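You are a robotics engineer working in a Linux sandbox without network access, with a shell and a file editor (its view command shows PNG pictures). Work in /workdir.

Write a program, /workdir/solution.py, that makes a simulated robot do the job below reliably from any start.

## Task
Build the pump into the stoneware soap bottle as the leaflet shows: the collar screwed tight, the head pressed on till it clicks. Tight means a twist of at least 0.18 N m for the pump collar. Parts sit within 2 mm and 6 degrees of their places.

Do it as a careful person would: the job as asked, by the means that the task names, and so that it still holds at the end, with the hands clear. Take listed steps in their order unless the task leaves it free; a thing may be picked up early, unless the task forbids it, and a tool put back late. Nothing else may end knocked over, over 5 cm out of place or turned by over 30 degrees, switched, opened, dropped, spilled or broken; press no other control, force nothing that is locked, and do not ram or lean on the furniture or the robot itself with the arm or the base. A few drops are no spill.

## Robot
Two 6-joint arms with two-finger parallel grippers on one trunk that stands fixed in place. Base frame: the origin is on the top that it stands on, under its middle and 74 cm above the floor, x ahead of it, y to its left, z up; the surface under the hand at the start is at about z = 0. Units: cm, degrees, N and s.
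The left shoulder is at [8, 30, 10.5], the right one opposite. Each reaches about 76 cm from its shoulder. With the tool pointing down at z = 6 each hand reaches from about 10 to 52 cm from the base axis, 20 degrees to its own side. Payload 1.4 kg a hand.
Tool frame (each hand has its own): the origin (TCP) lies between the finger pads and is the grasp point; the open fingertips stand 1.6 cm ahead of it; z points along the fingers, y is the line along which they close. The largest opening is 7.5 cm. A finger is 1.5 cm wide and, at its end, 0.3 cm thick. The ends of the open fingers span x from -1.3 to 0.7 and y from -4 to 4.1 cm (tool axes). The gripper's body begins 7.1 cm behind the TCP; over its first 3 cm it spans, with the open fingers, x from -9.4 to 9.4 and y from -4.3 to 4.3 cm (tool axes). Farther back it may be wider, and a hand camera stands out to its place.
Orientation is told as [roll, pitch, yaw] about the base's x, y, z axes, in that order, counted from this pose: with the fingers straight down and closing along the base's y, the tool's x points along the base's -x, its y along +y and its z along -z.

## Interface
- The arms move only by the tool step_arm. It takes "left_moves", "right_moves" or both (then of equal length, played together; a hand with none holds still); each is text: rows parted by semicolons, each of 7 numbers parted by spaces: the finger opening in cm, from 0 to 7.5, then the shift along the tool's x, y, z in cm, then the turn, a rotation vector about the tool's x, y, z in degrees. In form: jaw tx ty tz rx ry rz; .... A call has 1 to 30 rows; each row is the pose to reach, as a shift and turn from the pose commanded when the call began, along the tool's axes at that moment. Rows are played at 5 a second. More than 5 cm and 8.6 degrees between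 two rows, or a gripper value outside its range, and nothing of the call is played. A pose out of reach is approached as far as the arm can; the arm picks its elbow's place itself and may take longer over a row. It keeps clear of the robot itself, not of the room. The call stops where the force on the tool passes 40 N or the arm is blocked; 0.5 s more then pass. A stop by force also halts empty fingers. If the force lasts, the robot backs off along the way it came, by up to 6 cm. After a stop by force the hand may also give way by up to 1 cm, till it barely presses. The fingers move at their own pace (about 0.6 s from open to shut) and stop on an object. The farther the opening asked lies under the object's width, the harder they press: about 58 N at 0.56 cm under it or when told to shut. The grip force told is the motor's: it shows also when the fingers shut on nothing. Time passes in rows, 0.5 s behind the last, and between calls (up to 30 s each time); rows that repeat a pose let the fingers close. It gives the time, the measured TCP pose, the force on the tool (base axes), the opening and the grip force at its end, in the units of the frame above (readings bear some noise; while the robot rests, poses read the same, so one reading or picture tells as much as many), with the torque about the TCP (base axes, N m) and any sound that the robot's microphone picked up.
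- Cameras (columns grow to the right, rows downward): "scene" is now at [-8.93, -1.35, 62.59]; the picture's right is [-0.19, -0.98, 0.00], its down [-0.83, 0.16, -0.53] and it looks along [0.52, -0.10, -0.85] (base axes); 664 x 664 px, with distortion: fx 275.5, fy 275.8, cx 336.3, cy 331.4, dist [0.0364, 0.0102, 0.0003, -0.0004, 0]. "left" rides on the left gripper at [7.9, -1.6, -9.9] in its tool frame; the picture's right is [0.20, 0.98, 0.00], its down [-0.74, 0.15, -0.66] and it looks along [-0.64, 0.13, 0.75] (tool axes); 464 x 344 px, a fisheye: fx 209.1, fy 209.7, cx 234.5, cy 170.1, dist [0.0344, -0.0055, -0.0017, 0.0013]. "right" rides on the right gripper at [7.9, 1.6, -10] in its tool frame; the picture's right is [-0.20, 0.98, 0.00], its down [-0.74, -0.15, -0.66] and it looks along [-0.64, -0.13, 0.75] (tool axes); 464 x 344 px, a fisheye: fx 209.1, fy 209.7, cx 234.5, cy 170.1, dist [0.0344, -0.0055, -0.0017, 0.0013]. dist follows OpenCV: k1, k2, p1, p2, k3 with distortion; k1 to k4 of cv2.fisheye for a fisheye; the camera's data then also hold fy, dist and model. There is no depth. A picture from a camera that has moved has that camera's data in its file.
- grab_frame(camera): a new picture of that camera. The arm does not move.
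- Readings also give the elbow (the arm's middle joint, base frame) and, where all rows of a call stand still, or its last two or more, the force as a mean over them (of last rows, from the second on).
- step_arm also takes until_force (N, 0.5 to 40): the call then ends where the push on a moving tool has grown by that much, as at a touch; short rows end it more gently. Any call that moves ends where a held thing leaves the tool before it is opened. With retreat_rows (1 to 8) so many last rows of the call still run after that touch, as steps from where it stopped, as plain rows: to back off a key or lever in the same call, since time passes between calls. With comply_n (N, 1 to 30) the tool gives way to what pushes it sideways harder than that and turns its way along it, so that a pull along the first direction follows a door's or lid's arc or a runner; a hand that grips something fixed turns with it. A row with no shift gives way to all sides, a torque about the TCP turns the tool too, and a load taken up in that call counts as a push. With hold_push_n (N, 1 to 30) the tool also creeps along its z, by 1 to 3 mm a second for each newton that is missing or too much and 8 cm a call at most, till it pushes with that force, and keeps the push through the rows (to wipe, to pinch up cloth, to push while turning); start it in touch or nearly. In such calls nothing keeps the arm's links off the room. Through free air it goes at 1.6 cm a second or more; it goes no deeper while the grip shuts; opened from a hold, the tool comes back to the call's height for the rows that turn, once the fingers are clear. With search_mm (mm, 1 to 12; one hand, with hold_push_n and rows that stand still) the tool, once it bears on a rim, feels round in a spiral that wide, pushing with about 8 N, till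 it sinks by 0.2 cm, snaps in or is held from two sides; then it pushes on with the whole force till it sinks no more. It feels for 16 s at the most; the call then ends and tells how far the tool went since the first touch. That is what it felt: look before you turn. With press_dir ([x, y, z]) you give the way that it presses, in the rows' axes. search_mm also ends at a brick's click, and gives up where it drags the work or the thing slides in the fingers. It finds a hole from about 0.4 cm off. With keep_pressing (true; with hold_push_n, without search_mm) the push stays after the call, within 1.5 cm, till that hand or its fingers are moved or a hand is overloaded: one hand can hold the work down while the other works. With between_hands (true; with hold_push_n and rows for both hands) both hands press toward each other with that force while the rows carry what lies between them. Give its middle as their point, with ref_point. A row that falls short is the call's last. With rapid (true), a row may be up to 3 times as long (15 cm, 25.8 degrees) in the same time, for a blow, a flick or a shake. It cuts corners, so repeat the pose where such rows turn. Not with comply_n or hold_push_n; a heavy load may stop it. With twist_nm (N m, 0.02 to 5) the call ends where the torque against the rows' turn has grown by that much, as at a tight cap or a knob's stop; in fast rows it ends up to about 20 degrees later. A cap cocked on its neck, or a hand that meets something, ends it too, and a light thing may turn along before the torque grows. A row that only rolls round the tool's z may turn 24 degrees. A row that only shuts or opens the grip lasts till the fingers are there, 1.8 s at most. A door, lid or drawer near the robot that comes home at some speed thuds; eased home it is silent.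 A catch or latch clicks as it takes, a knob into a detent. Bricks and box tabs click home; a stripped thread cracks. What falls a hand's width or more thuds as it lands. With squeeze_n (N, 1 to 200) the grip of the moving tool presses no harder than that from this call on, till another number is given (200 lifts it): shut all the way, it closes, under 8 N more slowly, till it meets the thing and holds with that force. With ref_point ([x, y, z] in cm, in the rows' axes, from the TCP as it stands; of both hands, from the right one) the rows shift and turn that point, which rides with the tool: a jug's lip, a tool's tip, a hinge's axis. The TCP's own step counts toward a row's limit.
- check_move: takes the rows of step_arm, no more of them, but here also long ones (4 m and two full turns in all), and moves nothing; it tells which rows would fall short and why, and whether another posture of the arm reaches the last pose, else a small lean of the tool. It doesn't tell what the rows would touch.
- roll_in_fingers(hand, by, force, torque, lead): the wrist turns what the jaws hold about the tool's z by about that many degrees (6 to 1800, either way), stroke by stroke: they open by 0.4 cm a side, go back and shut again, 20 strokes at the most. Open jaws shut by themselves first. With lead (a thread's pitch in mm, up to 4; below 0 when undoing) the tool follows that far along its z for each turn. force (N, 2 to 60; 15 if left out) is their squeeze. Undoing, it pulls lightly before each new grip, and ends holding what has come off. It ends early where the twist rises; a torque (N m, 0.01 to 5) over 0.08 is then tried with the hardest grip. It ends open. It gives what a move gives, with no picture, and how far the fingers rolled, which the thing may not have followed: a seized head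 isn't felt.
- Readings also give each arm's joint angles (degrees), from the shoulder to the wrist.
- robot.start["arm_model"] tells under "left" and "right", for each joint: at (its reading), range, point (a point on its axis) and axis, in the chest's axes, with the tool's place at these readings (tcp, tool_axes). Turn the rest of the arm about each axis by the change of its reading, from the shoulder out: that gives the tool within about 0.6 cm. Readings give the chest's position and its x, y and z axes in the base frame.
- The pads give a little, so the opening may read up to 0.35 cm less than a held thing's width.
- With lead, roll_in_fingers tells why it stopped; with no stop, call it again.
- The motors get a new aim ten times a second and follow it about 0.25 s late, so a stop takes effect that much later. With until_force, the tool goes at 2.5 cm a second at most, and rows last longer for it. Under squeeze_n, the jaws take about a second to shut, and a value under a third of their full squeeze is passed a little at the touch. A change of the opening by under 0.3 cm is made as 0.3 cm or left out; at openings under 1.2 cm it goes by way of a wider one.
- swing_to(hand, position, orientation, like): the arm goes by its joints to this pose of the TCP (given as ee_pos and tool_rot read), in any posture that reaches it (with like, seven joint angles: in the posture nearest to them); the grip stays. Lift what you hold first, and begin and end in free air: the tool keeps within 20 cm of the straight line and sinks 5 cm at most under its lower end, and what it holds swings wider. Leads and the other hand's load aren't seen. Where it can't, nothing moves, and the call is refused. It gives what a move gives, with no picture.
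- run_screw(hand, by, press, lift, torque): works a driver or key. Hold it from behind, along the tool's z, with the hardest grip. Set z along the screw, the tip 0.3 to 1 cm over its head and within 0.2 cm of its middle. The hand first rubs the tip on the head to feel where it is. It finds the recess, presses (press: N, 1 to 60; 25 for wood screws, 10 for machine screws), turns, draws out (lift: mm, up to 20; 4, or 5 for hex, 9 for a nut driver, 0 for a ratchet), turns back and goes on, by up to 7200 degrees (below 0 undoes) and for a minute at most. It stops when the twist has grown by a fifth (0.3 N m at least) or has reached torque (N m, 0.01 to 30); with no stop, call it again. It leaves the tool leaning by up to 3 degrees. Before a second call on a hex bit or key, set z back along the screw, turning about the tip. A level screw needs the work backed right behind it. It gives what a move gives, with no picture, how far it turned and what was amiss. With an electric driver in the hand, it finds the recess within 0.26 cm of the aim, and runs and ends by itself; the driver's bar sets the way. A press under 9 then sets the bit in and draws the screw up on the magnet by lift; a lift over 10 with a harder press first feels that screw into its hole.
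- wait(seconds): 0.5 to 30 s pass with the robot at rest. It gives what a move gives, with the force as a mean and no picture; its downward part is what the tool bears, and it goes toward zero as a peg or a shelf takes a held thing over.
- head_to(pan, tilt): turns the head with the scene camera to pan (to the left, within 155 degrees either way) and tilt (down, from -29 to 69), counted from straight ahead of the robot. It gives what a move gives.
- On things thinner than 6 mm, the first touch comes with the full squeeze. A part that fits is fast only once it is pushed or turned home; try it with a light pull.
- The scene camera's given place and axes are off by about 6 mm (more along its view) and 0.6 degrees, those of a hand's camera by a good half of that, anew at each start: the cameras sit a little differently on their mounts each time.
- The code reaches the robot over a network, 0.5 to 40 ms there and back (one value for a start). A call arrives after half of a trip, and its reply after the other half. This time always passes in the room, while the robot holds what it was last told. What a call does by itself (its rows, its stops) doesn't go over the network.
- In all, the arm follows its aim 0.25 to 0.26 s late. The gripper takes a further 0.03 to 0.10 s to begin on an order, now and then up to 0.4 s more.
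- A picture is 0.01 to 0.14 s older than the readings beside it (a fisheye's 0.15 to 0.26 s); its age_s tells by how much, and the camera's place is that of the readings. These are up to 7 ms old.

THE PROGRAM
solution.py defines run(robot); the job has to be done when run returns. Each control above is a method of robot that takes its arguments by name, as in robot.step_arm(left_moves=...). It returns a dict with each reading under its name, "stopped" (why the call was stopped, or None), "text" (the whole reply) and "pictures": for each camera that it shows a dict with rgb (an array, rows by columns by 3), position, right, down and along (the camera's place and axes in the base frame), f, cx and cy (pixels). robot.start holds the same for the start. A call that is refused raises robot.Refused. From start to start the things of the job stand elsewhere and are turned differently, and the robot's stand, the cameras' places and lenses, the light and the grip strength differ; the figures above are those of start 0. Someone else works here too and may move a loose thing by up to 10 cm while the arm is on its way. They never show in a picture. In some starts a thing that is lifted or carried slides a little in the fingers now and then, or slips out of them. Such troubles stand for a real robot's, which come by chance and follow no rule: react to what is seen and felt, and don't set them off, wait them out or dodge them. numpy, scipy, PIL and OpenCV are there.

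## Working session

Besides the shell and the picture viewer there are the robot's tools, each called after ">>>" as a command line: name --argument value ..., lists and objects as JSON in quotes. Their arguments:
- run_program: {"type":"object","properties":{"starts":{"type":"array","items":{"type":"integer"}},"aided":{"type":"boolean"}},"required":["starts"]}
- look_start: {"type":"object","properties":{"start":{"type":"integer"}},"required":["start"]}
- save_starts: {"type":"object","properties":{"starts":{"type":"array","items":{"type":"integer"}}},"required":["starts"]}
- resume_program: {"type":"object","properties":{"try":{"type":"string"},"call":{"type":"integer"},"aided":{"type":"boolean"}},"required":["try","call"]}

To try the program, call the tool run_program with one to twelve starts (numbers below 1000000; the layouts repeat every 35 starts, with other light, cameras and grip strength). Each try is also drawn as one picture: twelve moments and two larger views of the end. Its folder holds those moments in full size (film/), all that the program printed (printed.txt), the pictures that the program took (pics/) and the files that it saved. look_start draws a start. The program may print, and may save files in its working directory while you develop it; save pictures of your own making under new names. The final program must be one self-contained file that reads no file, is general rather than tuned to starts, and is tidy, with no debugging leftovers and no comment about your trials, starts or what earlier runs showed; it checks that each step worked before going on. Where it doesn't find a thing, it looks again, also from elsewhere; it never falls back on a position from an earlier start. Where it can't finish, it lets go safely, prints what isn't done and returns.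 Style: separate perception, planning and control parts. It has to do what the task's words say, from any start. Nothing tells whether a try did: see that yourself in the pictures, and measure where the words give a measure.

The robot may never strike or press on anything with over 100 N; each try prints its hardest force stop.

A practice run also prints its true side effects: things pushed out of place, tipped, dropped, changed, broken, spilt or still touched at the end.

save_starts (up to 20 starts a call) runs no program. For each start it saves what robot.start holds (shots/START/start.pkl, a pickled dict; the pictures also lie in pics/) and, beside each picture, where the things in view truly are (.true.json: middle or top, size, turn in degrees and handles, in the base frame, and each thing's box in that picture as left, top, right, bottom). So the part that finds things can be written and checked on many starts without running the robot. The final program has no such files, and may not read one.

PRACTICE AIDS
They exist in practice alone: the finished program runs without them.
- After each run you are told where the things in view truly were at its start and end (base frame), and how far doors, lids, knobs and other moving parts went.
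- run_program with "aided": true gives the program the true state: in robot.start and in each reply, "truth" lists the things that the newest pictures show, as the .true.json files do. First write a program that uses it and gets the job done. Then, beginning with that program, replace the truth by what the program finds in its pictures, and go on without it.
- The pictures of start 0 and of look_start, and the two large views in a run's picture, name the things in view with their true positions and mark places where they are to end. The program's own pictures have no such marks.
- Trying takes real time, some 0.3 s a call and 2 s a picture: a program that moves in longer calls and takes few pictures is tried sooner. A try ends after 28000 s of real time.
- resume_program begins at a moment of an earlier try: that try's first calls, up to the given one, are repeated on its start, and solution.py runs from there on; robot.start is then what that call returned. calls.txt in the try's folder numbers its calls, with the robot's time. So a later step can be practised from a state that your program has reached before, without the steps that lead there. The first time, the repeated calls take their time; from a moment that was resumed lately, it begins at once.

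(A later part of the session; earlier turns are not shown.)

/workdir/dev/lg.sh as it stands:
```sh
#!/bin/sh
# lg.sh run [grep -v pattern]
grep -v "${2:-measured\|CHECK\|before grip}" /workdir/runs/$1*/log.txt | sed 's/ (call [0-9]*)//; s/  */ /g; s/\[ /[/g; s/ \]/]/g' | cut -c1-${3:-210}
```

```bash
cd /workdir; cat src/44_grasps.py src/50_control.py
```

```text
# ======================================================================================
# PLANNING 2: the steps of the leaflet, and how to take hold of each part for them
# ======================================================================================

PAD = np.array([0.05, 0, 1.0])  # the middle of a fingertip
PAD_CORNERS = np.array([[0.65, 0, 1.6], [-0.55, 0, 1.6]])


def backed(tool, distance):
    return tool @ pose([0, 0, -distance])


class Pinch:
    """A grip across a part at some height on it. The fingers come from its top (or from its
    bottom) and reach past that height by `overhang`. On rubber they shut no further than `jaw`."""

    def __init__(self, height, width, overhang, squeeze, from_below=False, jaw=0.0):
        self.point, self.width, self.overhang, self.squeeze, self.jaw = UP * height, width, overhang, squeeze, jaw
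        self.frame = pose(self.point, rot_x(180 * from_below))

    def hold(self, spin, lean):
        """The tool's pose in the part's frame."""
        axes = tool_axes(spin, lean)
        down = -axes[2]
        pad = PAD + UP * max(0, 0.6 - 0.36 * self.width)
        pad = pad + down * (((PAD_CORNERS - pad) @ down).max() - self.overhang)
        return self.frame @ pose(-axes @ pad, axes)


class Step:
    """A part's way into the bottle. Heights are those of its origin over the bottle's foot.

    pinches: the grips for putting it in, the best first; spare: a grip that leaves room for those.
    guide: the thing that it is lined up with. gates: where it is lined up on the way down, as
    (height, point of the part to centre, tolerance). rim: where it meets a tight opening, if any."""

    def __init__(self, kind, pinches, spare, guide, gates, rim, release, seat):
        self.kind, self.name, self.pinches, self.pinch, self.spare = kind, kind.name, pinches, pinches[0], spare
        self.guide, self.gates, self.rim, self.release, self.seat = guide, gates, rim, release, seat


HOVER = 0.5  # a part is lined up this far over a tight opening
STEPS = [
    Step(GASKET, [Pinch(0.14, 2.92, overhang, 3, jaw=2.62) for overhang in (0.38, 0.07)],
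         Pinch(0.14, 2.92, 0.38, 3, True, 2.62), "bottle", [(11.7, 0, 0.3), (10.76, 0, 0.08)], None, 10.76, 10.43),
    Step(BARREL, [Pinch(9.85, 2.9, 0.55, 15)], Pinch(7.2, 2.14, 0.8, 15, True), "bottle",
         [(12.3, 0, 0.4), (5.5, 5.5, 0.15), (3.8, 6.6, 0.15)], None, 2.2, 1.0),
    Step(BALL, [Pinch(0, 1.2, 0.4, 6)], Pinch(0, 1.2, 0.3, 6, True), "barrel",
         [(13.5, 0, 0.4), (12.5, 0, 0.2)], None, 12.5, 7.6),
    Step(SPRING, [Pinch(1.7, 1.45, 0.55, 4)], Pinch(0.45, 1.45, 0.5, 4, True), "barrel",
         [(13.2, 0, 0.35)], (11.79, 0, 0.07), 11.0, 8.3),
    Step(PISTON, [Pinch(3.0, 0.98, 0.8, 10)], Pinch(0.45, 1.49, 0.5, 10, True), "barrel",
         [(13.2, 0, 0.35)], (11.79, 0, 0.06), 10.75, 10.45),
    Step(COLLAR, [Pinch(1.6, 3.76, 0.85, 20)], Pinch(0.6, 3.76, 0.6, 20, True), "piston",
         [(15.3, 0, 0.35), (13.0, 2.3, 0.3)], (11.75, 2.3, 0.06), 10.7, 10.14),
    Step(HEAD, [Pinch(1.6, 2.56, 0.6, 20)], Pinch(0.42, 1.7, 0.45, 20, True), "piston",
         [(15.4, 0, 0.3)], (14.0, 0, 0.06), 13.0, 13.0)]
COLLAR_TIGHT, THREAD_PITCH = 9.22, 0.3
BODY_PINCH = Pinch(6, 5.8, 0.6, 28)

Way = namedtuple("Way", "cost hand pinch hold opening rise")
Handover = namedtuple("Handover", "cost pinch hold place")
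Strokes = namedtuple("Strokes", "cost hand lean spin angle")


class Grasps:
    """Chooses hand, direction and lean of a grip so that both ends of a carry are within reach."""

    SPINS, LEANS = np.arange(0, 360, 15), np.arange(-120, 121, 7.5)

    def __init__(self, planner):
        self.planner, self.room, self.arms = planner, planner.room, planner.arms

    def strain(self, hand, tools, gap, skip=(), need=0.35):
        """How awkward the worst of these poses is; infinite if one can't be taken."""
        postures = [self.planner.joints(hand, tool, 3) for tool in tools]
        if any(q is None for q in postures):
            return np.inf
        worst = 0
        for q in postures:
            room = self.planner.clearance(hand, q, gap, skip, others=(), loaded=False)
            if room < need:
                return np.inf
            worst = max(worst, max(0, 12 - self.planner.margin(hand, q)) / 6 + max(0, -42 - q[2]) / 8
                        + 4 * max(0, need + 0.35 - room) + self.planner.crowding(hand, q))
        return worst

    @staticmethod
    def fits(hand, kind, pinch, hold):
        """Whether the fingers can shut on a part without meeting it anywhere else."""
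        part = Thing(kind, inverse(hold))
        return apply(part.pose, pinch.point)[2] < 1.55 and all((part.distance(spheres[:, :3]) - spheres[:, 3]).min() > least for spheres, least in
                   ((gripper_spheres(hand, pinch.width), -0.06), (gripper_spheres(hand, pinch.width + 1.2), 0.25)))

    def taking(self, hand, thing, pinch, hold, cost, need):
        """The way to take a part with this hold, or None. For lack of room a grip from the part's side
        may be a shallower one, and a grip from its end may be off the middle of the pads."""
        endwise = abs(hold[2, 2])
        shifts = [(0, 0, 0)] + [(0, 0, -0.22)] * int(endwise < 0.5) + [(0.38, 0, 0), (-0.38, 0, 0)] * int(endwise > 0.85 and need < 0.1)
        ways = (self._taking(hand, thing, pinch, hold @ pose(shift), cost + any(shift), need) for shift in shifts)
        return next(filter(None, ways), None)

    def _taking(self, hand, thing, pinch, hold, cost, need):
        tool = thing.pose @ hold
        if tool[2, 2] > -0.4 or self.planner.joints(hand, tool, 3) is None or not self.fits(hand, thing.kind, pinch, hold):
            return None
        top = apply(thing.pose, thing.kind.shell)[:, 2].max()
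        rise = max(2.2, top - apply(tool, PAD_CORNERS)[:, 2].min() + 1.2)
        cost += abs(tool[2, 1]) * 4 + angle_between(tool[:3, 2], -UP) / 90
        for spare, narrow in ((1.3, 0), (0.8, 1.0)):
            opening = pinch.width + spare
            spheres = gripper_spheres(hand, opening)
            if (thing.distance(apply(shifted(tool, UP * 0.25 * rise), spheres[:, :3])) - spheres[:, 3]).min() < 0.1:
                continue
            strain = self.strain(hand, [shifted(tool, UP * rise * share) for share in (0, 0.4, 1)], opening, [thing], need)
            if strain < np.inf:
                return Way(cost + strain + narrow, hand, pinch, hold, opening, rise)
        return None

    def fitting(self, hand, step, hold):
        """The least strain of bringing a part held thus into the bottle, and the part's turn for it."""
        foot = self.room.things["bottle"].position
        heights = step.release + 0.7, step.gates[0][0] + 1.5
        return min((self.strain(hand, [pose(foot + UP * z, rot_z(spin)) @ hold for z in heights],
                                step.pinch.width + 1, [self.room.things[step.name]]), spin)
                   for spin in self.SPINS - heading(-hold[:3, 1]) + 90)

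    def _fittings(self, hand, step, pinch):
        return {lean: self.fitting(hand, step, pinch.hold(0, lean))[0] if abs(lean) <= 90 else np.inf
                for lean in self.LEANS}

    def way(self, step, thing):
        """The best way to take a loose part, with less room to spare if it has to be; or None.
        Either end of a lying spring may count as its top."""
        lies = [thing.pose]
        if thing.kind is SPRING and abs(thing.axis[2]) < 0.5:
            lies.append(thing.pose @ pose(2 * SPRING.middle, rot_x(180)))
        for need in (0.35, 0.08, -0.15):
            options = []
            for lie in lies:
                thing.pose = lie
                options.append((self._way(step, thing, need), lie))
            way, thing.pose = min(options, key=lambda option: option[0].cost if option[0] else np.inf)
            if way:
                return way
        return None

    def _way(self, step, thing, need):
        """Straight into the bottle if it can be, else by a handover."""
        best = None
        for pinch in step.pinches:
            for hand in SIDE:
                for (lean, strain), spin in itertools.product(self._fittings(hand, step, pinch).items(), self.SPINS):
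                    way = strain < np.inf and self.taking(hand, thing, pinch, pinch.hold(spin, lean), strain, need)
                    if way and (best is None or way.cost < best.cost):
                        best = way
            if best and best.cost < 5.5:
                return best
        spares = [self.taking(hand, thing, pinch, pinch.hold(spin, lean), 3 if pinch is step.spare else 6, need)
                  for hand, pinch, lean, spin in itertools.product(SIDE, (step.spare, *step.pinches), self.LEANS, self.SPINS)]
        for way in sorted(filter(None, spares), key=lambda way: way.cost)[:12]:
            if best and best.cost < way.cost:
                break
            plan = self.handover(step, way.hand, way.pinch, way.hold)
            if plan and (best is None or way.cost + plan.cost < best.cost):
                best = way._replace(cost=way.cost + plan.cost)
                if plan.cost < 2.5:
                    break
        return best

    def handover(self, step, giver, grip, hold):
        """How the other hand can take a part over in the air, with the other of its two pinches; or None."""
        taker, pinch = OTHER[giver], step.pinch if grip is step.spare else step.spare
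        fittings = dict.fromkeys(self.LEANS, 0) if pinch is step.spare else self._fittings(taker, step, pinch)

        def gripper(hand, tool, gap):
            spheres = gripper_spheres(hand, gap)
            return np.column_stack([apply(tool, spheres[:, :3]), 1.25 * spheres[:, 3]])

        giving, options = np.vstack([gripper(giver, hold, grip.width + gap) for gap in (0, 0.8)]), []
        for lean, spin in itertools.product(self.LEANS, self.SPINS):
            new = pinch.hold(spin, lean)
            if fittings[lean] < np.inf and self.fits(taker, step.kind, pinch, new):
                apart = min(spheres_apart(giving, gripper(taker, new, pinch.width + gap)) for gap in (0, 1.2))
                if apart > 0.15:
                    options.append((fittings[lean] + 6 * max(0, 0.55 - apart), new))
        options, best, random = sorted(options, key=lambda option: option[0])[:40], None, self.planner.random
        held = [self.room.things[step.name]]
        for _ in range(2500 if options else 0):
            axes = tool_axes(random.uniform(0, 360), random.uniform(0, 100)) @ rot_z(random.uniform(0, 360))
            tool = pose(random.uniform([20, -14, 10], [40, 14, 24]), axes)
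            if self.planner.joints(giver, tool, 8) is None:
                continue
            place, giving = tool @ inverse(hold), None
            for cost, new in (options[i] for i in random.permutation(len(options))[:12]):
                cost += tool[2, 3] / 25
                if best and cost > best.cost or self.planner.joints(taker, place @ new, 8) is None:
                    continue
                giving = self.strain(giver, [tool, backed(tool, 4)], grip.width, held, 3) if giving is None else giving
                cost += giving + self.strain(taker, [place @ new, backed(place @ new, 4)], pinch.width + 1, held, 3)
                if cost < (best.cost if best else np.inf) and self._arms_apart({giver: tool, taker: place @ new}):
                    best = Handover(cost, pinch, new, place)
            if best and best.cost < options[0][0] + 0.9:
                break
        return best

    def _arms_apart(self, tools):
        a, b = (self.arms[hand].figure(self.planner.joints(hand, tool)) for hand, tool in tools.items())
        return min(spheres_apart(a.links, b.spheres), spheres_apart(b.links, a.spheres)) > 2.5

    def setting_down(self, hand, thing):
        """The tool's pose that has a held part on a free spot of the board, upright if it can stand."""
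        random, best = self.planner.random, (np.inf, None)
        for attempt in range(600):
            lie = rot_y(90) @ rot_z(random.uniform(0, 360)) if thing.kind is BARREL or attempt > 300 else np.eye(3)
            at = pose(apply(self.room.board.pose, random.uniform(-1, 1, 3) * [9, 15, 0]), rot_z(random.uniform(0, 360)) @ lie)
            tool = at @ inverse(thing.seat)
            points = np.vstack([apply(at, thing.kind.shell), apply(tool, PAD_CORNERS)])
            lift = UP * (BOARD_TOP + 0.1 - points[:, 2].min())
            if min(other.distance(points + lift).min() for other in self.room.obstacles([thing])) > 3:
                cost = self.strain(hand, [shifted(tool, lift + UP * z) for z in (0, 4)], self.arms[hand].gap + 1, [thing], 0.3)
                best = min(best, (cost, shifted(tool, lift)), key=lambda option: option[0])
            if best[0] < 1.5 + attempt / 60:
                break
        return best[1]

    def _collar_grips(self, hand, step, lean):
        """For each direction from which a hand can grip the collar: the strain and the joint angles."""
        collar, table = self.room.things[step.name], {}
        for spin in self.SPINS:
            tool = pose(collar.position) @ step.pinch.hold(spin, lean)
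            low = shifted(tool, UP * (COLLAR_TIGHT - apply(inverse(self.room.things["bottle"].pose), collar.position)[2]))
            strain = self.strain(hand, [low, backed(tool, 4)], step.pinch.width + 1.3, need=0.3)
            if strain < np.inf:
                table[spin] = strain, self.planner.joints(hand, tool, -5)
        return table

    def _strokes(self, hand, step, lean, longest):
        table = self._collar_grips(hand, step, lean)
        for spin, (worst, here) in table.items():
            for angle in range(15, longest + 1, 15):
                strain, there = table.get((spin - angle) % 360, (np.inf, here + 99))
                if np.abs(there - here).max() > 40:
                    break
                worst, here = max(worst, strain), there
                yield Strokes(worst + 2 * longest / angle, hand, lean, spin, angle)

    def spinning(self, step):
        """The best way to run the collar down from above, in long strokes; or None."""
        plans = [plan for hand in SIDE for lean in self.LEANS[abs(self.LEANS) < 50]
                 for plan in self._strokes(hand, step, lean, 120)]
        return min(plans, key=lambda plan: plan.cost + abs(plan.lean) / 15, default=None)

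    def tightening(self, step):
        """Short strokes for one hand, and the pose in which the other holds the bottle against them; or None."""
        foot, collar = self.room.things["bottle"].position, self.room.things[step.name].position
        best = np.inf, None
        for hand, holder in OTHER.items():
            holds = []
            for height, lean, spin in itertools.product((5.5, 7.0), np.arange(-85, 86, 10), self.SPINS):
                axes = tool_axes(spin, lean)
                tool = pose(foot + UP * height - axes @ PAD, axes)
                strain = self.strain(holder, [tool, backed(tool, 5)], 7.5, need=0.45)
                if strain < np.inf:
                    spheres = self.arms[holder].figure(self.planner.joints(holder, tool), 7.0).spheres
                    holds.append((strain, tool, spheres[spheres[:, 3] > 0.3]))
            holds.sort(key=lambda hold: hold[0])
            plans = [plan for lean in np.arange(-80, 81, 10) for plan in self._strokes(hand, step, lean, 30)]
            for plan in sorted(plans):
                if not holds or plan.cost + holds[0][0] > best[0]:
                    break
                tools = [pose(collar) @ step.pinch.hold(plan.spin - turn, plan.lean) for turn in (0, plan.angle)]
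                swept = np.vstack([self.arms[hand].figure(self.planner.joints(hand, tool, -5), 5).spheres
                                   for tool in (*tools, *[backed(tool, 4) for tool in tools])])
                for strain, tool, spheres in holds:
                    if plan.cost + strain > best[0]:
                        break
                    apart = spheres_apart(swept, spheres)
                    cost = plan.cost + strain + 2 * max(0, 2.2 - apart)
                    if apart > 1.2 and cost < best[0]:
                        best = cost, (plan, tool)
        return best[1]


# ======================================================================================
# CONTROL: moving soft arms with sticky joints to where they are wanted
# ======================================================================================


PUSH = np.array([0, 0, -1.0, 0, 0, 0])  # a wrench of one newton downwards


class Trouble(Exception):
    """A step did not work."""


class Slipped(Trouble):
    """A held part has left an arm's fingers."""

    def __init__(self, message, arm):
        super().__init__(message)
        self.arm = arm


class Missed(Trouble):
    """The fingers have not got hold of a thing."""


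class BottleLost(Trouble):
    """The bottle is not where it was thought to be."""


class Lost(Trouble):
    """A part is not where it was thought to be, as some pictures show."""

    def __init__(self, message, pictures=()):
        super().__init__(message)
        self.pictures = list(pictures)


def excess(error):
    """How far a weighed error of the tool goes beyond its tolerances (1 is just within): across, upright, turned."""
    return np.array([np.linalg.norm(error[:2]), abs(error[2]), np.linalg.norm(error[3:])])


class Arm(Body):
    """One arm. It keeps count of the pose commanded, since the robot's rows are relative to it."""

    FRICTION = np.array([0.35, 0.3, 0.4, 0.6, 0.65, 0.62])  # degrees by which an unloaded joint trails
    LOAD_FRICTION = 0.14  # the share of a joint's torque that is lost as well
    JERK = np.array([0.11, 0.14, 0.16, 0.14, 0.15, 0.17])  # scatter of a small step, degrees

    def __init__(self, link, hand, start):
        self.link, self.hand = link, hand
        self.calibration = Calibration(hand, self._joints_in(start))
        self.drag = np.zeros((2, 6))  # learnt: how much more each joint trails, forwards and backwards
        self.command, self.jaw = None, 7.5
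        self.held, self.pinch, self.truing = None, None, np.eye(4)
        self.read(start)

    def _joints_in(self, reply):
        """The joint angles of a reply, refined by the TCP's place, which is told more finely."""
        side = SIDE[self.hand]
        q = (np.delete(reply[self.hand + "_joint angles"], 2) - [0, 0, 90, 0, 90, 0]) * [-side, 1, 1, 1, side, -side]
        points, axes, tool = chain(self.hand, q)
        rates = twists_about(axes, points, tool[:3, 3])[:3]
        miss = reply[self.hand + "_ee_pos"] - tool[:3, 3]
        return q + rates.T @ np.linalg.solve(rates @ rates.T + 0.05 * np.eye(3), miss)

    def read(self, reply):
        """Takes in a reply's readings. A stop of either arm makes the measured pose the commanded one."""
        self.reading = self._joints_in(reply)
        self.gap = reply[self.hand + "_finger_gap"]
        self.force = np.array(reply[self.hand + "_contact_force"])
        self.moment = np.array(reply[self.hand + "_moment"])
        if self.command is None or reply.get("stopped"):
            self.command, self.counted = self.reading, False
        self.update()

    def update(self):
        self.lag = self.command - self.reading
        self.base = self.truing @ self.calibration.base
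        self.angles = self.reading + self.calibration.errors(self.reading, self.lag)
        self.standing = self.figure(self.angles)
        self.tool = self.seat = self.standing.tool

    def true_to(self, tool=None):
        """Takes the tool to be where a picture has just shown it; with None, forgets that."""
        self.truing = np.eye(4) if tool is None else tool @ inverse(self.tool) @ self.truing
        self.update()

    def figure(self, q, gap=None, loaded=True):
        load = None
        if loaded and self.held is not None:
            shell = apply(self.held.seat, self.held.kind.shell)
            load = np.pad(shell, ((0, 0), (0, 1)), constant_values=0.1)
        return Figure(self.hand, self.base, q, self.gap if gap is None else gap, load)

    def recount(self):
        """In free air: gives the arm an absolute command, so that the count is right again."""
        reading, tool = self.reading, forward(self.hand, self.reading)
        turn = Rotation.from_matrix(tool[:3, :3] @ TOOL_DOWN).as_euler("xyz", degrees=True)
        reply = self.link.call("swing_to", hand=self.hand, position=tool[:3, 3].tolist(), orientation=turn.tolist())
        if reply and not reply["stopped"]:
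            self.command, self.counted = reading, True
            self.update()

    def play(self, commands, **options):
        """Plays joint commands as rows; tells whether all of them were played."""
        rows = []
        for command in commands:
            last = rows[-1] if rows else self.command
            step = difference(forward(self.hand, command), forward(self.hand, last))
            count = int(max(np.linalg.norm(step[:3]) / 3.6, np.linalg.norm(step[3:]) / 7.2)) + 1
            rows += list(np.linspace(last, command, count + 1)[1:])
        for first in range(0, len(rows), 30):
            back = inverse(forward(self.hand, self.command))
            steps = [back @ forward(self.hand, row) for row in rows[first:first + 30]]
            text = ";".join(" ".join(f"{v:.4f}" for v in (self.jaw, *t[:3, 3], *rotvec(t))) for t in steps)
            before, self.command = self.command, rows[first:first + 30][-1]
            reply = self.link.call("step_arm", **{self.hand + "_moves": text}, **options)
            if reply is None:
                self.command = before
                self.update()
                return False
            cut_short = reply["stopped"] or "out of reach" in reply["text"]
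            if cut_short:
                self.command = None
                self.read(reply)
            if self.held and (self.gap < self.pinch.width - 0.7 or "left the tool" in (reply["stopped"] or "")):
                raise Slipped(f"the {self.release().kind.name} slipped out of the fingers", self)
            if cut_short:
                return False
        return True

    def hold(self, thing, pinch):
        thing.ride(self)
        self.held, self.pinch = thing, pinch

    def release(self):
        thing, self.held = self.held, None
        thing.ride(None)
        return thing

    def trail(self, angles, way):
        """By how many degrees the joints trail their command when they turn these ways (+1, 0, -1)."""
        load = np.abs(weight_torques(self.hand, angles)) * self.LOAD_FRICTION / STIFFNESS
        return way * (self.FRICTION + load + np.where(way > 0, *self.drag))

    def _learn(self, way, start):
        """After a free move: joints that followed show their friction, those that stuck a lower bound of it."""
        excess = way * (self.lag - self.trail(self.angles, way))
        followed = way * (self.reading - start) > 0.12
        change = np.where(followed, 0.25 * np.clip(excess, -0.4, 0.4), 0.3 * np.clip(excess, 0, 0.4))
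        self.drag = np.clip(self.drag + change * np.array([way > 0, way < 0]), -0.3, 0.7)

    def _command_for(self, angles, lag):
        reading = angles - self.calibration.errors(angles - self.calibration.values[12:18], lag)
        return np.clip(reading + lag, JOINT_LOW, JOINT_HIGH)

    def effort(self, angles, wrench):
        """How far the commands must lead for the tool to exert this force (N) and torque (N m)."""
        points, axes, tool = chain(self.hand, angles)
        return twists_about(axes, points, tool[:3, 3]).T @ (wrench / np.repeat([100 * RAD, 1], 3)) / STIFFNESS

    def follow(self, path, pace=2.5, hold=1, wrench=None, **options):
        """Moves through joint angles, pace cm a row, each joint led by as much as it trails."""
        commands, last, lag, start = [], self.angles, self.lag, self.reading
        for angles in path:
            count = int(sweep(angles - last) / 1.75 / pace) + 1
            for point in np.linspace(last, angles, count + 1)[1:]:
                low, high = self.trail(point, -np.ones(6)), self.trail(point, np.ones(6))
                lag = np.clip(lag + 8 * (angles - last) / count, low, high)
                commands.append(self._command_for(point, lag + (0 if wrench is None else self.effort(point, wrench))))
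            last = angles
        done = self.play(commands + commands[-1:] * hold, **options)
        if done and wrench is None:
            self._learn((np.abs(self.reading - start) > 2) * (1 * (lag == high) - (lag == low)), start)
        return done

    def press(self, wrench, rows=3):
        """Builds up a force on what the tool touches, without moving."""
        lead = self.effort(self.angles, wrench)
        return self.play([self.command + lead * min(1, (k + 1) / rows) for k in range(rows + 1)])

    def relax(self):
        """Takes the force off."""
        return self.play([self.command - self.lag * share for share in (0.35, 0.7, 1, 1)])

    def line(self, target, pace=0.8, **options):
        """Moves the tool along a straight line."""
        start, back = self.tool, inverse(self.base)
        way = difference(target, start)
        count = int(max(np.linalg.norm(way[:3]) / 0.5, np.linalg.norm(way[3:]) / 4) / max(1, pace / 0.5)) + 1
        path = [backward(self.hand, back @ moved(start, way * k / count)) for k in range(1, count + 1)]
        return all(q is not None for q in path) and self.follow(path, pace=max(pace, 1.5), **options)

    def rates(self, point):
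        """How a point of the tool moves, and the tool turns, for one degree of each joint."""
        points, axes, _ = chain(self.hand, self.angles)
        return twists_about(axes @ self.base[:3, :3].T, apply(self.base, points), point)

    def shift(self, step, run_up=0.0, free=True):
        """Turns some joints by step and lets the others rest. A stuck joint can't make a very
        small step, so it may first go back by run_up."""
        way, start = np.sign(step), self.reading
        lag = np.where(way == 0, np.clip(self.lag, -0.3 * self.FRICTION, 0.3 * self.FRICTION), self.trail(self.angles, way))
        goal = self._command_for(self.angles + step, lag)
        short = np.abs(step) < run_up
        back = goal - short * (step + way * run_up + self.trail(self.angles, way) - self.trail(self.angles, -way))
        done = self.play([back, back, goal, goal, goal][2 * np.array_equal(back, goal):])
        if done and free:
            self._learn(way * ~short, start)
        return done

    def dip(self, depth):
        """Lowers the tool by the shoulder alone: its arc is nearly upright, and adds no scatter sideways."""
        return self.shift(np.eye(6)[1] * depth / -self.rates(self.position)[2, 1], free=depth < 0)

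    def nudge(self, twist, point, gauge):
        """One small step that moves a point of the tool by twist. Every joint that breaks loose
        adds scatter, so it uses the set of joints that is expected to leave the least error."""
        rates, wanted = gauge @ self.rates(point), gauge @ twist
        scatter = self.JERK ** 2 * (rates ** 2).sum(0) + 0.02
        best = np.inf, None
        for choice in range(1, 64):
            used = choice >> np.arange(6) & 1
            part = rates * used
            step = np.linalg.solve(part.T @ part + 0.05 * np.eye(6), part.T @ wanted)
            cost = ((part @ step - wanted) ** 2).sum() + scatter @ used + 0.05 * step @ step
            if cost < best[0]:
                best = cost, step
        return self.shift(best[1], run_up=0.3)

    def gauge(self, across, upright, turn):
        """Weighs an error of the tool against these tolerances; across is taken across the shoulder's arc."""
        arc = self.rates(self.position)[:3, 1]
        return block_diag(np.vstack([np.c_[np.eye(2), -arc[:2] / arc[2]] / across, UP / upright]), np.eye(3) / turn)

    def miss(self, target, point):
        """The twist that takes a point (in the tool's frame) to where target has it."""
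        return np.r_[apply(target, point) - apply(self.tool, point), difference(target, self.tool)[3:]]

    def settle(self, target, point, gauge, tries=8):
        """Nudges the tool till it is at target as gauge counts."""
        for _ in range(tries):
            twist = self.miss(target, point)
            errors = excess(gauge @ twist)
            turn_first = np.repeat([1, 4 if errors[2] > 1 else 1], 3)[:, None]
            if errors.max() < 1 or not self.nudge(twist, apply(self.tool, point), gauge * turn_first):
                break

    def fingers(self, opening, squeeze=None, rows=2):
        self.jaw = float(np.clip(opening, 0, 7.5))
        return self.play([self.command] * rows, **({} if squeeze is None else {"squeeze_n": squeeze}))


class Link:
    """The connection to the robot; it passes each reply's readings on to the arms."""

    def __init__(self, robot):
        self.robot = robot
        self.arms = {hand: Arm(self, hand, robot.start) for hand in SIDE}
        self.sounds = []

    def call(self, name, **arguments):
        """The reply, or None if the robot refused."""
        try:
            reply = getattr(self.robot, name)(**arguments)
        except self.robot.Refused:
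            return None
        if "left_ee_pos" in reply:
            self.sounds += [sound for sound in ("snap", "click", "thud") if sound in reply["text"]]
            for arm in self.arms.values():
                arm.read(reply)
        return reply
```

```bash
cd /workdir; sed -n 1,200p src/20_shapes.py; sh dev/lg.sh 025_start14 "gate\|before grip\|gripped\|seat\|askew\|CHECK" 260 | head -20; sed -n 60,80p runs/025_start14/calls.txt | cut -c1-300
```

```text
# ======================================================================================
# MODELS: the shapes of the things and of the gripper
# ======================================================================================


class Lathe:
    """A solid of revolution about the z axis of `frame`. The profile lists (radius, height)
    corners, going out along the bottom, up the outside and back in along the top. The corners
    numbered in `creases` show as an edge even where both their faces are seen."""

    CELL, BORDER = 0.02, 0.6

    def __init__(self, profile, frame=None, creases=()):
        self.frame, self.creases = np.eye(4) if frame is None else frame, creases
        self.corners = np.array(profile, float)
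        along = unit(np.roll(self.corners, -1, 0) - self.corners)
        self.faces = np.stack([along[:, 1], -along[:, 0]], 1)
        self.low = np.array([0, self.corners[:, 1].min() - self.BORDER])
        self.high = self.corners.max(0) + self.BORDER
        width, height = ((self.high - self.low) / self.CELL).astype(int) + 2
        inside = np.zeros((height, width), np.uint8)
        cv2.fillPoly(inside, [np.round((self.corners - self.low) / self.CELL).astype(np.int32)], 1)
        self.table = self.CELL * (cv2.distanceTransform(1 - inside, cv2.DIST_L2, 5)
                                  - cv2.distanceTransform(inside, cv2.DIST_L2, 5) + inside)

    def distance(self, points):
        p = apply(inverse(self.frame), points)
        flat = np.stack([np.hypot(p[..., 0], p[..., 1]), p[..., 2]], -1)
        near = np.clip(flat, self.low, self.high)
        cell = np.round((near - self.low) / self.CELL).astype(int)
        return self.table[cell[..., 1], cell[..., 0]] + np.linalg.norm(flat - near, axis=-1)

    def shell(self):
        """Points spread over the surface."""
        rings = [start + share * (end - start) for start, end in zip(self.corners, np.roll(self.corners, -1, 0))
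                 for share in np.arange(0, 1, 1 / (1 + int(np.linalg.norm(end - start) / 1.2)))]
        points = np.vstack([[rot_z(turn)[:, 0] * r + UP * z for turn in np.arange(0, 360, 90 / (1 + int(r * 2)))]
                            for r, z in rings])
        return apply(self.frame, points[np.unique((points / 0.3).round(), axis=0, return_index=True)[1]])

    def outline(self, eye, step):
        """Points where the solid ends as seen from eye, and the outward normals there."""
        eye = apply(inverse(self.frame), eye)
        reach, towards = np.hypot(eye[0], eye[1]) + 1e-9, np.arctan2(eye[1], eye[0])
        rows = [np.zeros((0, 5))]
        for i, (r, z) in enumerate(self.corners):
            before, after = self.faces[i - 1], self.faces[i]
            if r > 0 and before[0] * after[1] > before[1] * after[0]:
                turn = np.linspace(-np.pi, np.pi, max(8, int(2 * np.pi * r / step)), endpoint=False)
                view = np.stack([reach * np.cos(turn) - r, np.full_like(turn, eye[2] - z)], 1)
                a, b = view @ before, view @ after
                normal = unit(np.sign(a)[:, None] * (a[:, None] * after - b[:, None] * before))
                shown = (a * b < 0) | (np.minimum(a, b) > 0) & (i in self.creases)
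                rows.append(np.column_stack([np.tile([r, z], (len(turn), 1)), normal, turn])[shown])
            end = self.corners[(i + 1) % len(self.corners)]
            if after[0] > 0.05:
                cosine = (after[0] * r + after[1] * (z - eye[2])) / (after[0] * reach)
                count = int(np.linalg.norm(end - [r, z]) / step + 0.5)
                if abs(cosine) < 1 and count:
                    line = [r, z] + (np.arange(count)[:, None] + 0.5) / count * (end - [r, z])
                    rows += [np.column_stack([line, np.tile([*after, side * np.arccos(cosine)], (count, 1))])
                             for side in (-1, 1)]
        r, z, out, up, turn = np.vstack(rows).T
        c, s = np.cos(turn + towards), np.sin(turn + towards)
        return (apply(self.frame, np.stack([r * c, r * s, z], 1)),
                np.stack([out * c, out * s, up], 1) @ self.frame[:3, :3].T)


class Hull:
    """The convex solid round some corners."""

    def __init__(self, corners):
        self.corners = np.array(corners, float)
        hull = ConvexHull(self.corners)
        self.planes = np.unique(hull.equations.round(6), axis=0)
        self.edges = [(self.corners[np.delete(hull.simplices[i], k)], hull.equations[[i, j]])
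                      for i, row in enumerate(hull.neighbors) for k, j in enumerate(row) if i < j]

    def distance(self, points):
        return (points @ self.planes[:, :3].T + self.planes[:, 3]).max(-1)

    def shell(self):
        return self.corners

    def hides(self, eye, points, swell):
        start = self.planes[:, :3] @ eye + self.planes[:, 3] - swell
        rate = (points - eye) @ self.planes[:, :3].T + 1e-9
        cut = -start / rate
        return np.where(rate < 0, cut, 0).max(-1) < np.where(rate > 0, cut, 1).min(-1)

    def outline(self, eye, step):
        points, normals = [np.zeros((0, 3))], [np.zeros((0, 3))]
        for (start, end), planes in self.edges:
            a, b = planes[:, :3] @ eye + planes[:, 3]
            if a * b < 0:
                count = max(1, int(np.linalg.norm(end - start) / step))
                points.append(start + (np.arange(count)[:, None] + 0.5) / count * (end - start))
                normals.append(np.tile(unit(abs(b) * planes[0, :3] + abs(a) * planes[1, :3]), (count, 1)))
        return np.vstack(points), np.vstack(normals)


def loft(*sections):
    """The hull of rectangles, each given as (z, low x, high x, low y, high y)."""
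    return Hull([(x, y, z) for z, x0, x1, y0, y1 in sections for x in (x0, x1) for y in (y0, y1)])


BOARD_HALF, BOARD_TOP, BOARD_BEVEL = np.array([14.0, 20.0]), 1.2, 0.3


class Slab:
    """The work board: x across its depth, y along its width, with rounded edges."""

    def distance(self, points):
        d = np.abs(points - UP * BOARD_TOP / 2) - [*BOARD_HALF, BOARD_TOP / 2] + BOARD_BEVEL
        return np.linalg.norm(np.maximum(d, 0), axis=-1) + np.minimum(d.max(-1), 0) - BOARD_BEVEL

    def shell(self):
        return np.array([[*-BOARD_HALF, 0], [*BOARD_HALF, BOARD_TOP]])

    def outline(self, eye, step):
        points, normals = [], []
        for axis, sign in ((0, 1), (0, -1), (1, 1), (1, -1)):
            out, along = np.eye(3)[axis] * sign, np.eye(3)[1 - axis]
            spine = out * (BOARD_HALF[axis] - BOARD_BEVEL) + UP * (BOARD_TOP - BOARD_BEVEL)
            if eye @ out > BOARD_HALF[axis]:
                spine[2] = BOARD_BEVEL - 0.08
            normal = unit(np.cross(along, eye - spine))
            normal *= np.sign(normal @ out)
            run = np.arange(1 - BOARD_HALF[1 - axis], BOARD_HALF[1 - axis] - 0.9, max(step, 0.6))
            points.append(spine + BOARD_BEVEL * normal + run[:, None] * along)
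            normals.append(np.tile(normal, (len(run), 1)))
        return np.vstack(points), np.vstack(normals)


def rod(start, end, radius, count):
    """Spheres (x, y, z, radius) along a line."""
    return np.column_stack([np.linspace(start, end, count), np.full(count, radius)])


def finger_spheres():
    rows = []
    for z, back in ((1.45, -0.7), (1.05, -1.1), (0.6, -1.55), (0.1, -2.0), (-0.5, -2.6), (-1.2, -3.3),
                    (-2.0, -4.1), (-2.9, -5.1), (-3.9, -7.0), (-5.2, -9.7)):
        r = np.interp(z, [-4.5, -1.0, 1.4], [1.05, 0.36, 0.15])
        rows.append(rod([back + r, r, z], [0.68 - r, r, z], r, int((0.68 - back) / max(0.45, 1.3 * r)) + 1))
    return np.vstack(rows)


FINGER_SPHERES = finger_spheres()
FINGER_TIP = [(1.38, -0.43, 0.65, 0, 0.29), (-1.0, -2.56, 0.65, 0.05, 0.69)]
FINGER_ROOT = [(-1.0, -2.56, 0.65, 0.05, 0.69), (-4.0, -5.25, 0.65, 0.26, 1.87)]
FINGER_HULLS = [loft(*FINGER_TIP), loft(*FINGER_ROOT, (-5.7, -9.5, 0.65, 0.3, 2.25))]
PALM_HULL = loft((-5.5, -9.7, 0.7, -4.6, 4.6), (-8.6, -9.7, 0.7, -4.6, 4.6))


def gripper_spheres(hand, gap):
    finger = FINGER_SPHERES + [0, gap / 2, 0, 0]
    wide = max(4.4, gap / 2 + 2.3) - 1.5
    camera = [7.9, -1.6 * SIDE[hand], -10.7]
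    return np.vstack([finger, finger * [1, -1, 1, 1], rod([-4.4, 0, -9.5], [-4.4, 0, -18], 3.1, 4),
                      *[rod([x, -wide, -6.9], [x, wide, -6.9], 1.9, 4) for x in (-8, -5.7, -3.4, -1.1)],
                      rod([0, 0, -11.6], camera, 0.8, 6), [[*camera, 1.7]]])


class Figure:
    """An arm as it stands at joint angles q, as spheres; `load` adds spheres in the tool's frame."""

    def __init__(self, hand, base, q, gap, load=None):
        points, axes, tool = chain(hand, q)
        points, axes = apply(base, points), axes @ base[:3, :3].T
        self.tool, self.gap = base @ tool, gap
        hand_part = gripper_spheres(hand, gap)
        if load is not None:
            hand_part = np.vstack([load, hand_part])
        hand_part[:, :3] = apply(self.tool, hand_part[:, :3])
        self.links = np.vstack([rod(points[4] + axes[4] * 3.5, points[4] + axes[4] * 6.5, 3.5, 2),
                                rod(points[2], points[3], 4.2, 7), rod(points[3], points[4], 3.6, 3)[1:]])
        self.spheres = np.vstack([hand_part, self.links])
        self.upper_arm = rod(points[1], points[2], 5.0, 6)

    def hides(self, eye, points, margin=0.0):
        local_eye, local = apply(inverse(self.tool), eye), apply(inverse(self.tool), points)
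        swell = margin * np.linalg.norm(local_eye)
        hidden = PALM_HULL.hides(local_eye, local, 0.1 + swell)
        for flip in ([1, 1, 1], [1, -1, 1]):
            for hull in FINGER_HULLS:
                hidden |= hull.hides(local_eye * flip - [0, self.gap / 2, 0],
                                     local * flip - [0, self.gap / 2, 0], 0.06 + swell)
        bulky = np.vstack([self.spheres[self.spheres[:, 3] > 2], self.spheres[-12:-11], self.upper_arm])
        bulky = bulky[np.linalg.norm(bulky[:, :3] - eye, axis=1) > bulky[:, 3] + 0.5]
        ahead = unit(points - eye) @ (bulky[:, :3] - eye).T
        crossed = (((bulky[:, :3] - eye) ** 2).sum(1) - ahead ** 2 < (bulky[:, 3] + swell) ** 2) & (ahead > 0)
        return hidden | (crossed & (ahead < np.linalg.norm(points - eye, axis=-1, keepdims=True))).any(-1)
[0 0s] found bottle fit 0.85 at [40.95 12.34 1.] t0 err [0.01 0.19 -0.2]
[13 13s] found barrel fit 0.73 at [39.37 0.79 1.42] t82 err [0.05 -0.23 -0.] T84
[13 13s] found collar fit 0.74 at [45.02 -6.54 1.23] t2 err [-0.27 -0.06 -0.01]
[13 13s] found head fit 0.71 at [21.73 -9.88 1.47] t21 err [-0.42 0.15 -0.11]
[13 13s] found piston fit 0.81 at [27.79 7.31 1.21] t5 err [-0.44 0.08 -0.01]
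[13 13s] found spring fit 0.66 at [18.58 0.16 2.09] t96 err [-0.55 0.15 -0.33]
[37 64s] found barrel fit 0.71 at [39.06 0.78 1.91] t86 err [-0.02 -0.19 0.11] T84
[37 64s] found collar fit 0.66 at [45.31 -6.56 1.2] t1 err [-0.01 -0.06 -0.03]
[37 64s] found head fit 0.72 at [21.51 -9.83 1.35] t12 err [-0.23 0.07 0.01]
[37 64s] found piston fit 0.76 at [28.01 7.31 1.18] t2 err [-0.11 0.1 -0.03]
[37 64s] found spring fit 0.75 at [20.17 0.1 1.18] t2 err [-0.1 -0.01 -0.02]
[40 78s] measured #0 pics [26] | gasket 0.67/114 t0.2 err [-0.06 0.13 -0.05]
[40 78s] fill gasket 0.8781262 0.32660434
[40 78s] WAY gasket cost 0.2 left 0 lean 15 open 4.22 cpu 21
[44 85s] measured #1 pics [28] | gasket 0.82/107 t0.4 err [-0.05 0.12 -0.06]
[44 85s] fill gasket 0.7746582 0.25811318
[54 106s] measured #2 pics [31] | bottle 0.87/219 t0.0 err [0.05 0.07 0.]
[59 112s] measured #3 pics [33, 34] | bottle 0.90/414 t0.0 err [0.05 0.02 0.] | gasket 0.73/166 t1.2 err [-0.02 0.01 0.03] T2
[63 115s] measured #4 pics [35, 36] | bottle 0.88/417 t0.0 err [0.05 0.03 0.] | gasket 0.65/173 t0.3 err [0.07 0.07 0.04]
[67 117s] measured #5 pics [37, 38] | bottle 0.85/369 t0.0 err [0.05 0.04 0.01] | gasket 0.53/168 t0.5 err [-0.01 0.04 -0.05]
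60 113.7 s step_arm
61 114.8 s wait
62 114.8 s grab_frame
63 114.8 s grab_frame
64 116.4 s step_arm
65 117.4 s wait
66 117.4 s grab_frame
67 117.5 s grab_frame
68 120.0 s step_arm
69 121.9 s step_arm
70 122.9 s wait
71 122.9 s grab_frame
72 123.0 s grab_frame
73 124.4 s wait
74 124.4 s grab_frame
75 124.5 s grab_frame
76 128.6 s step_arm
77 129.9 s step_arm
78 129.9 s grab_frame
79 134.6 s step_arm
80 134.6 s grab_frame
```

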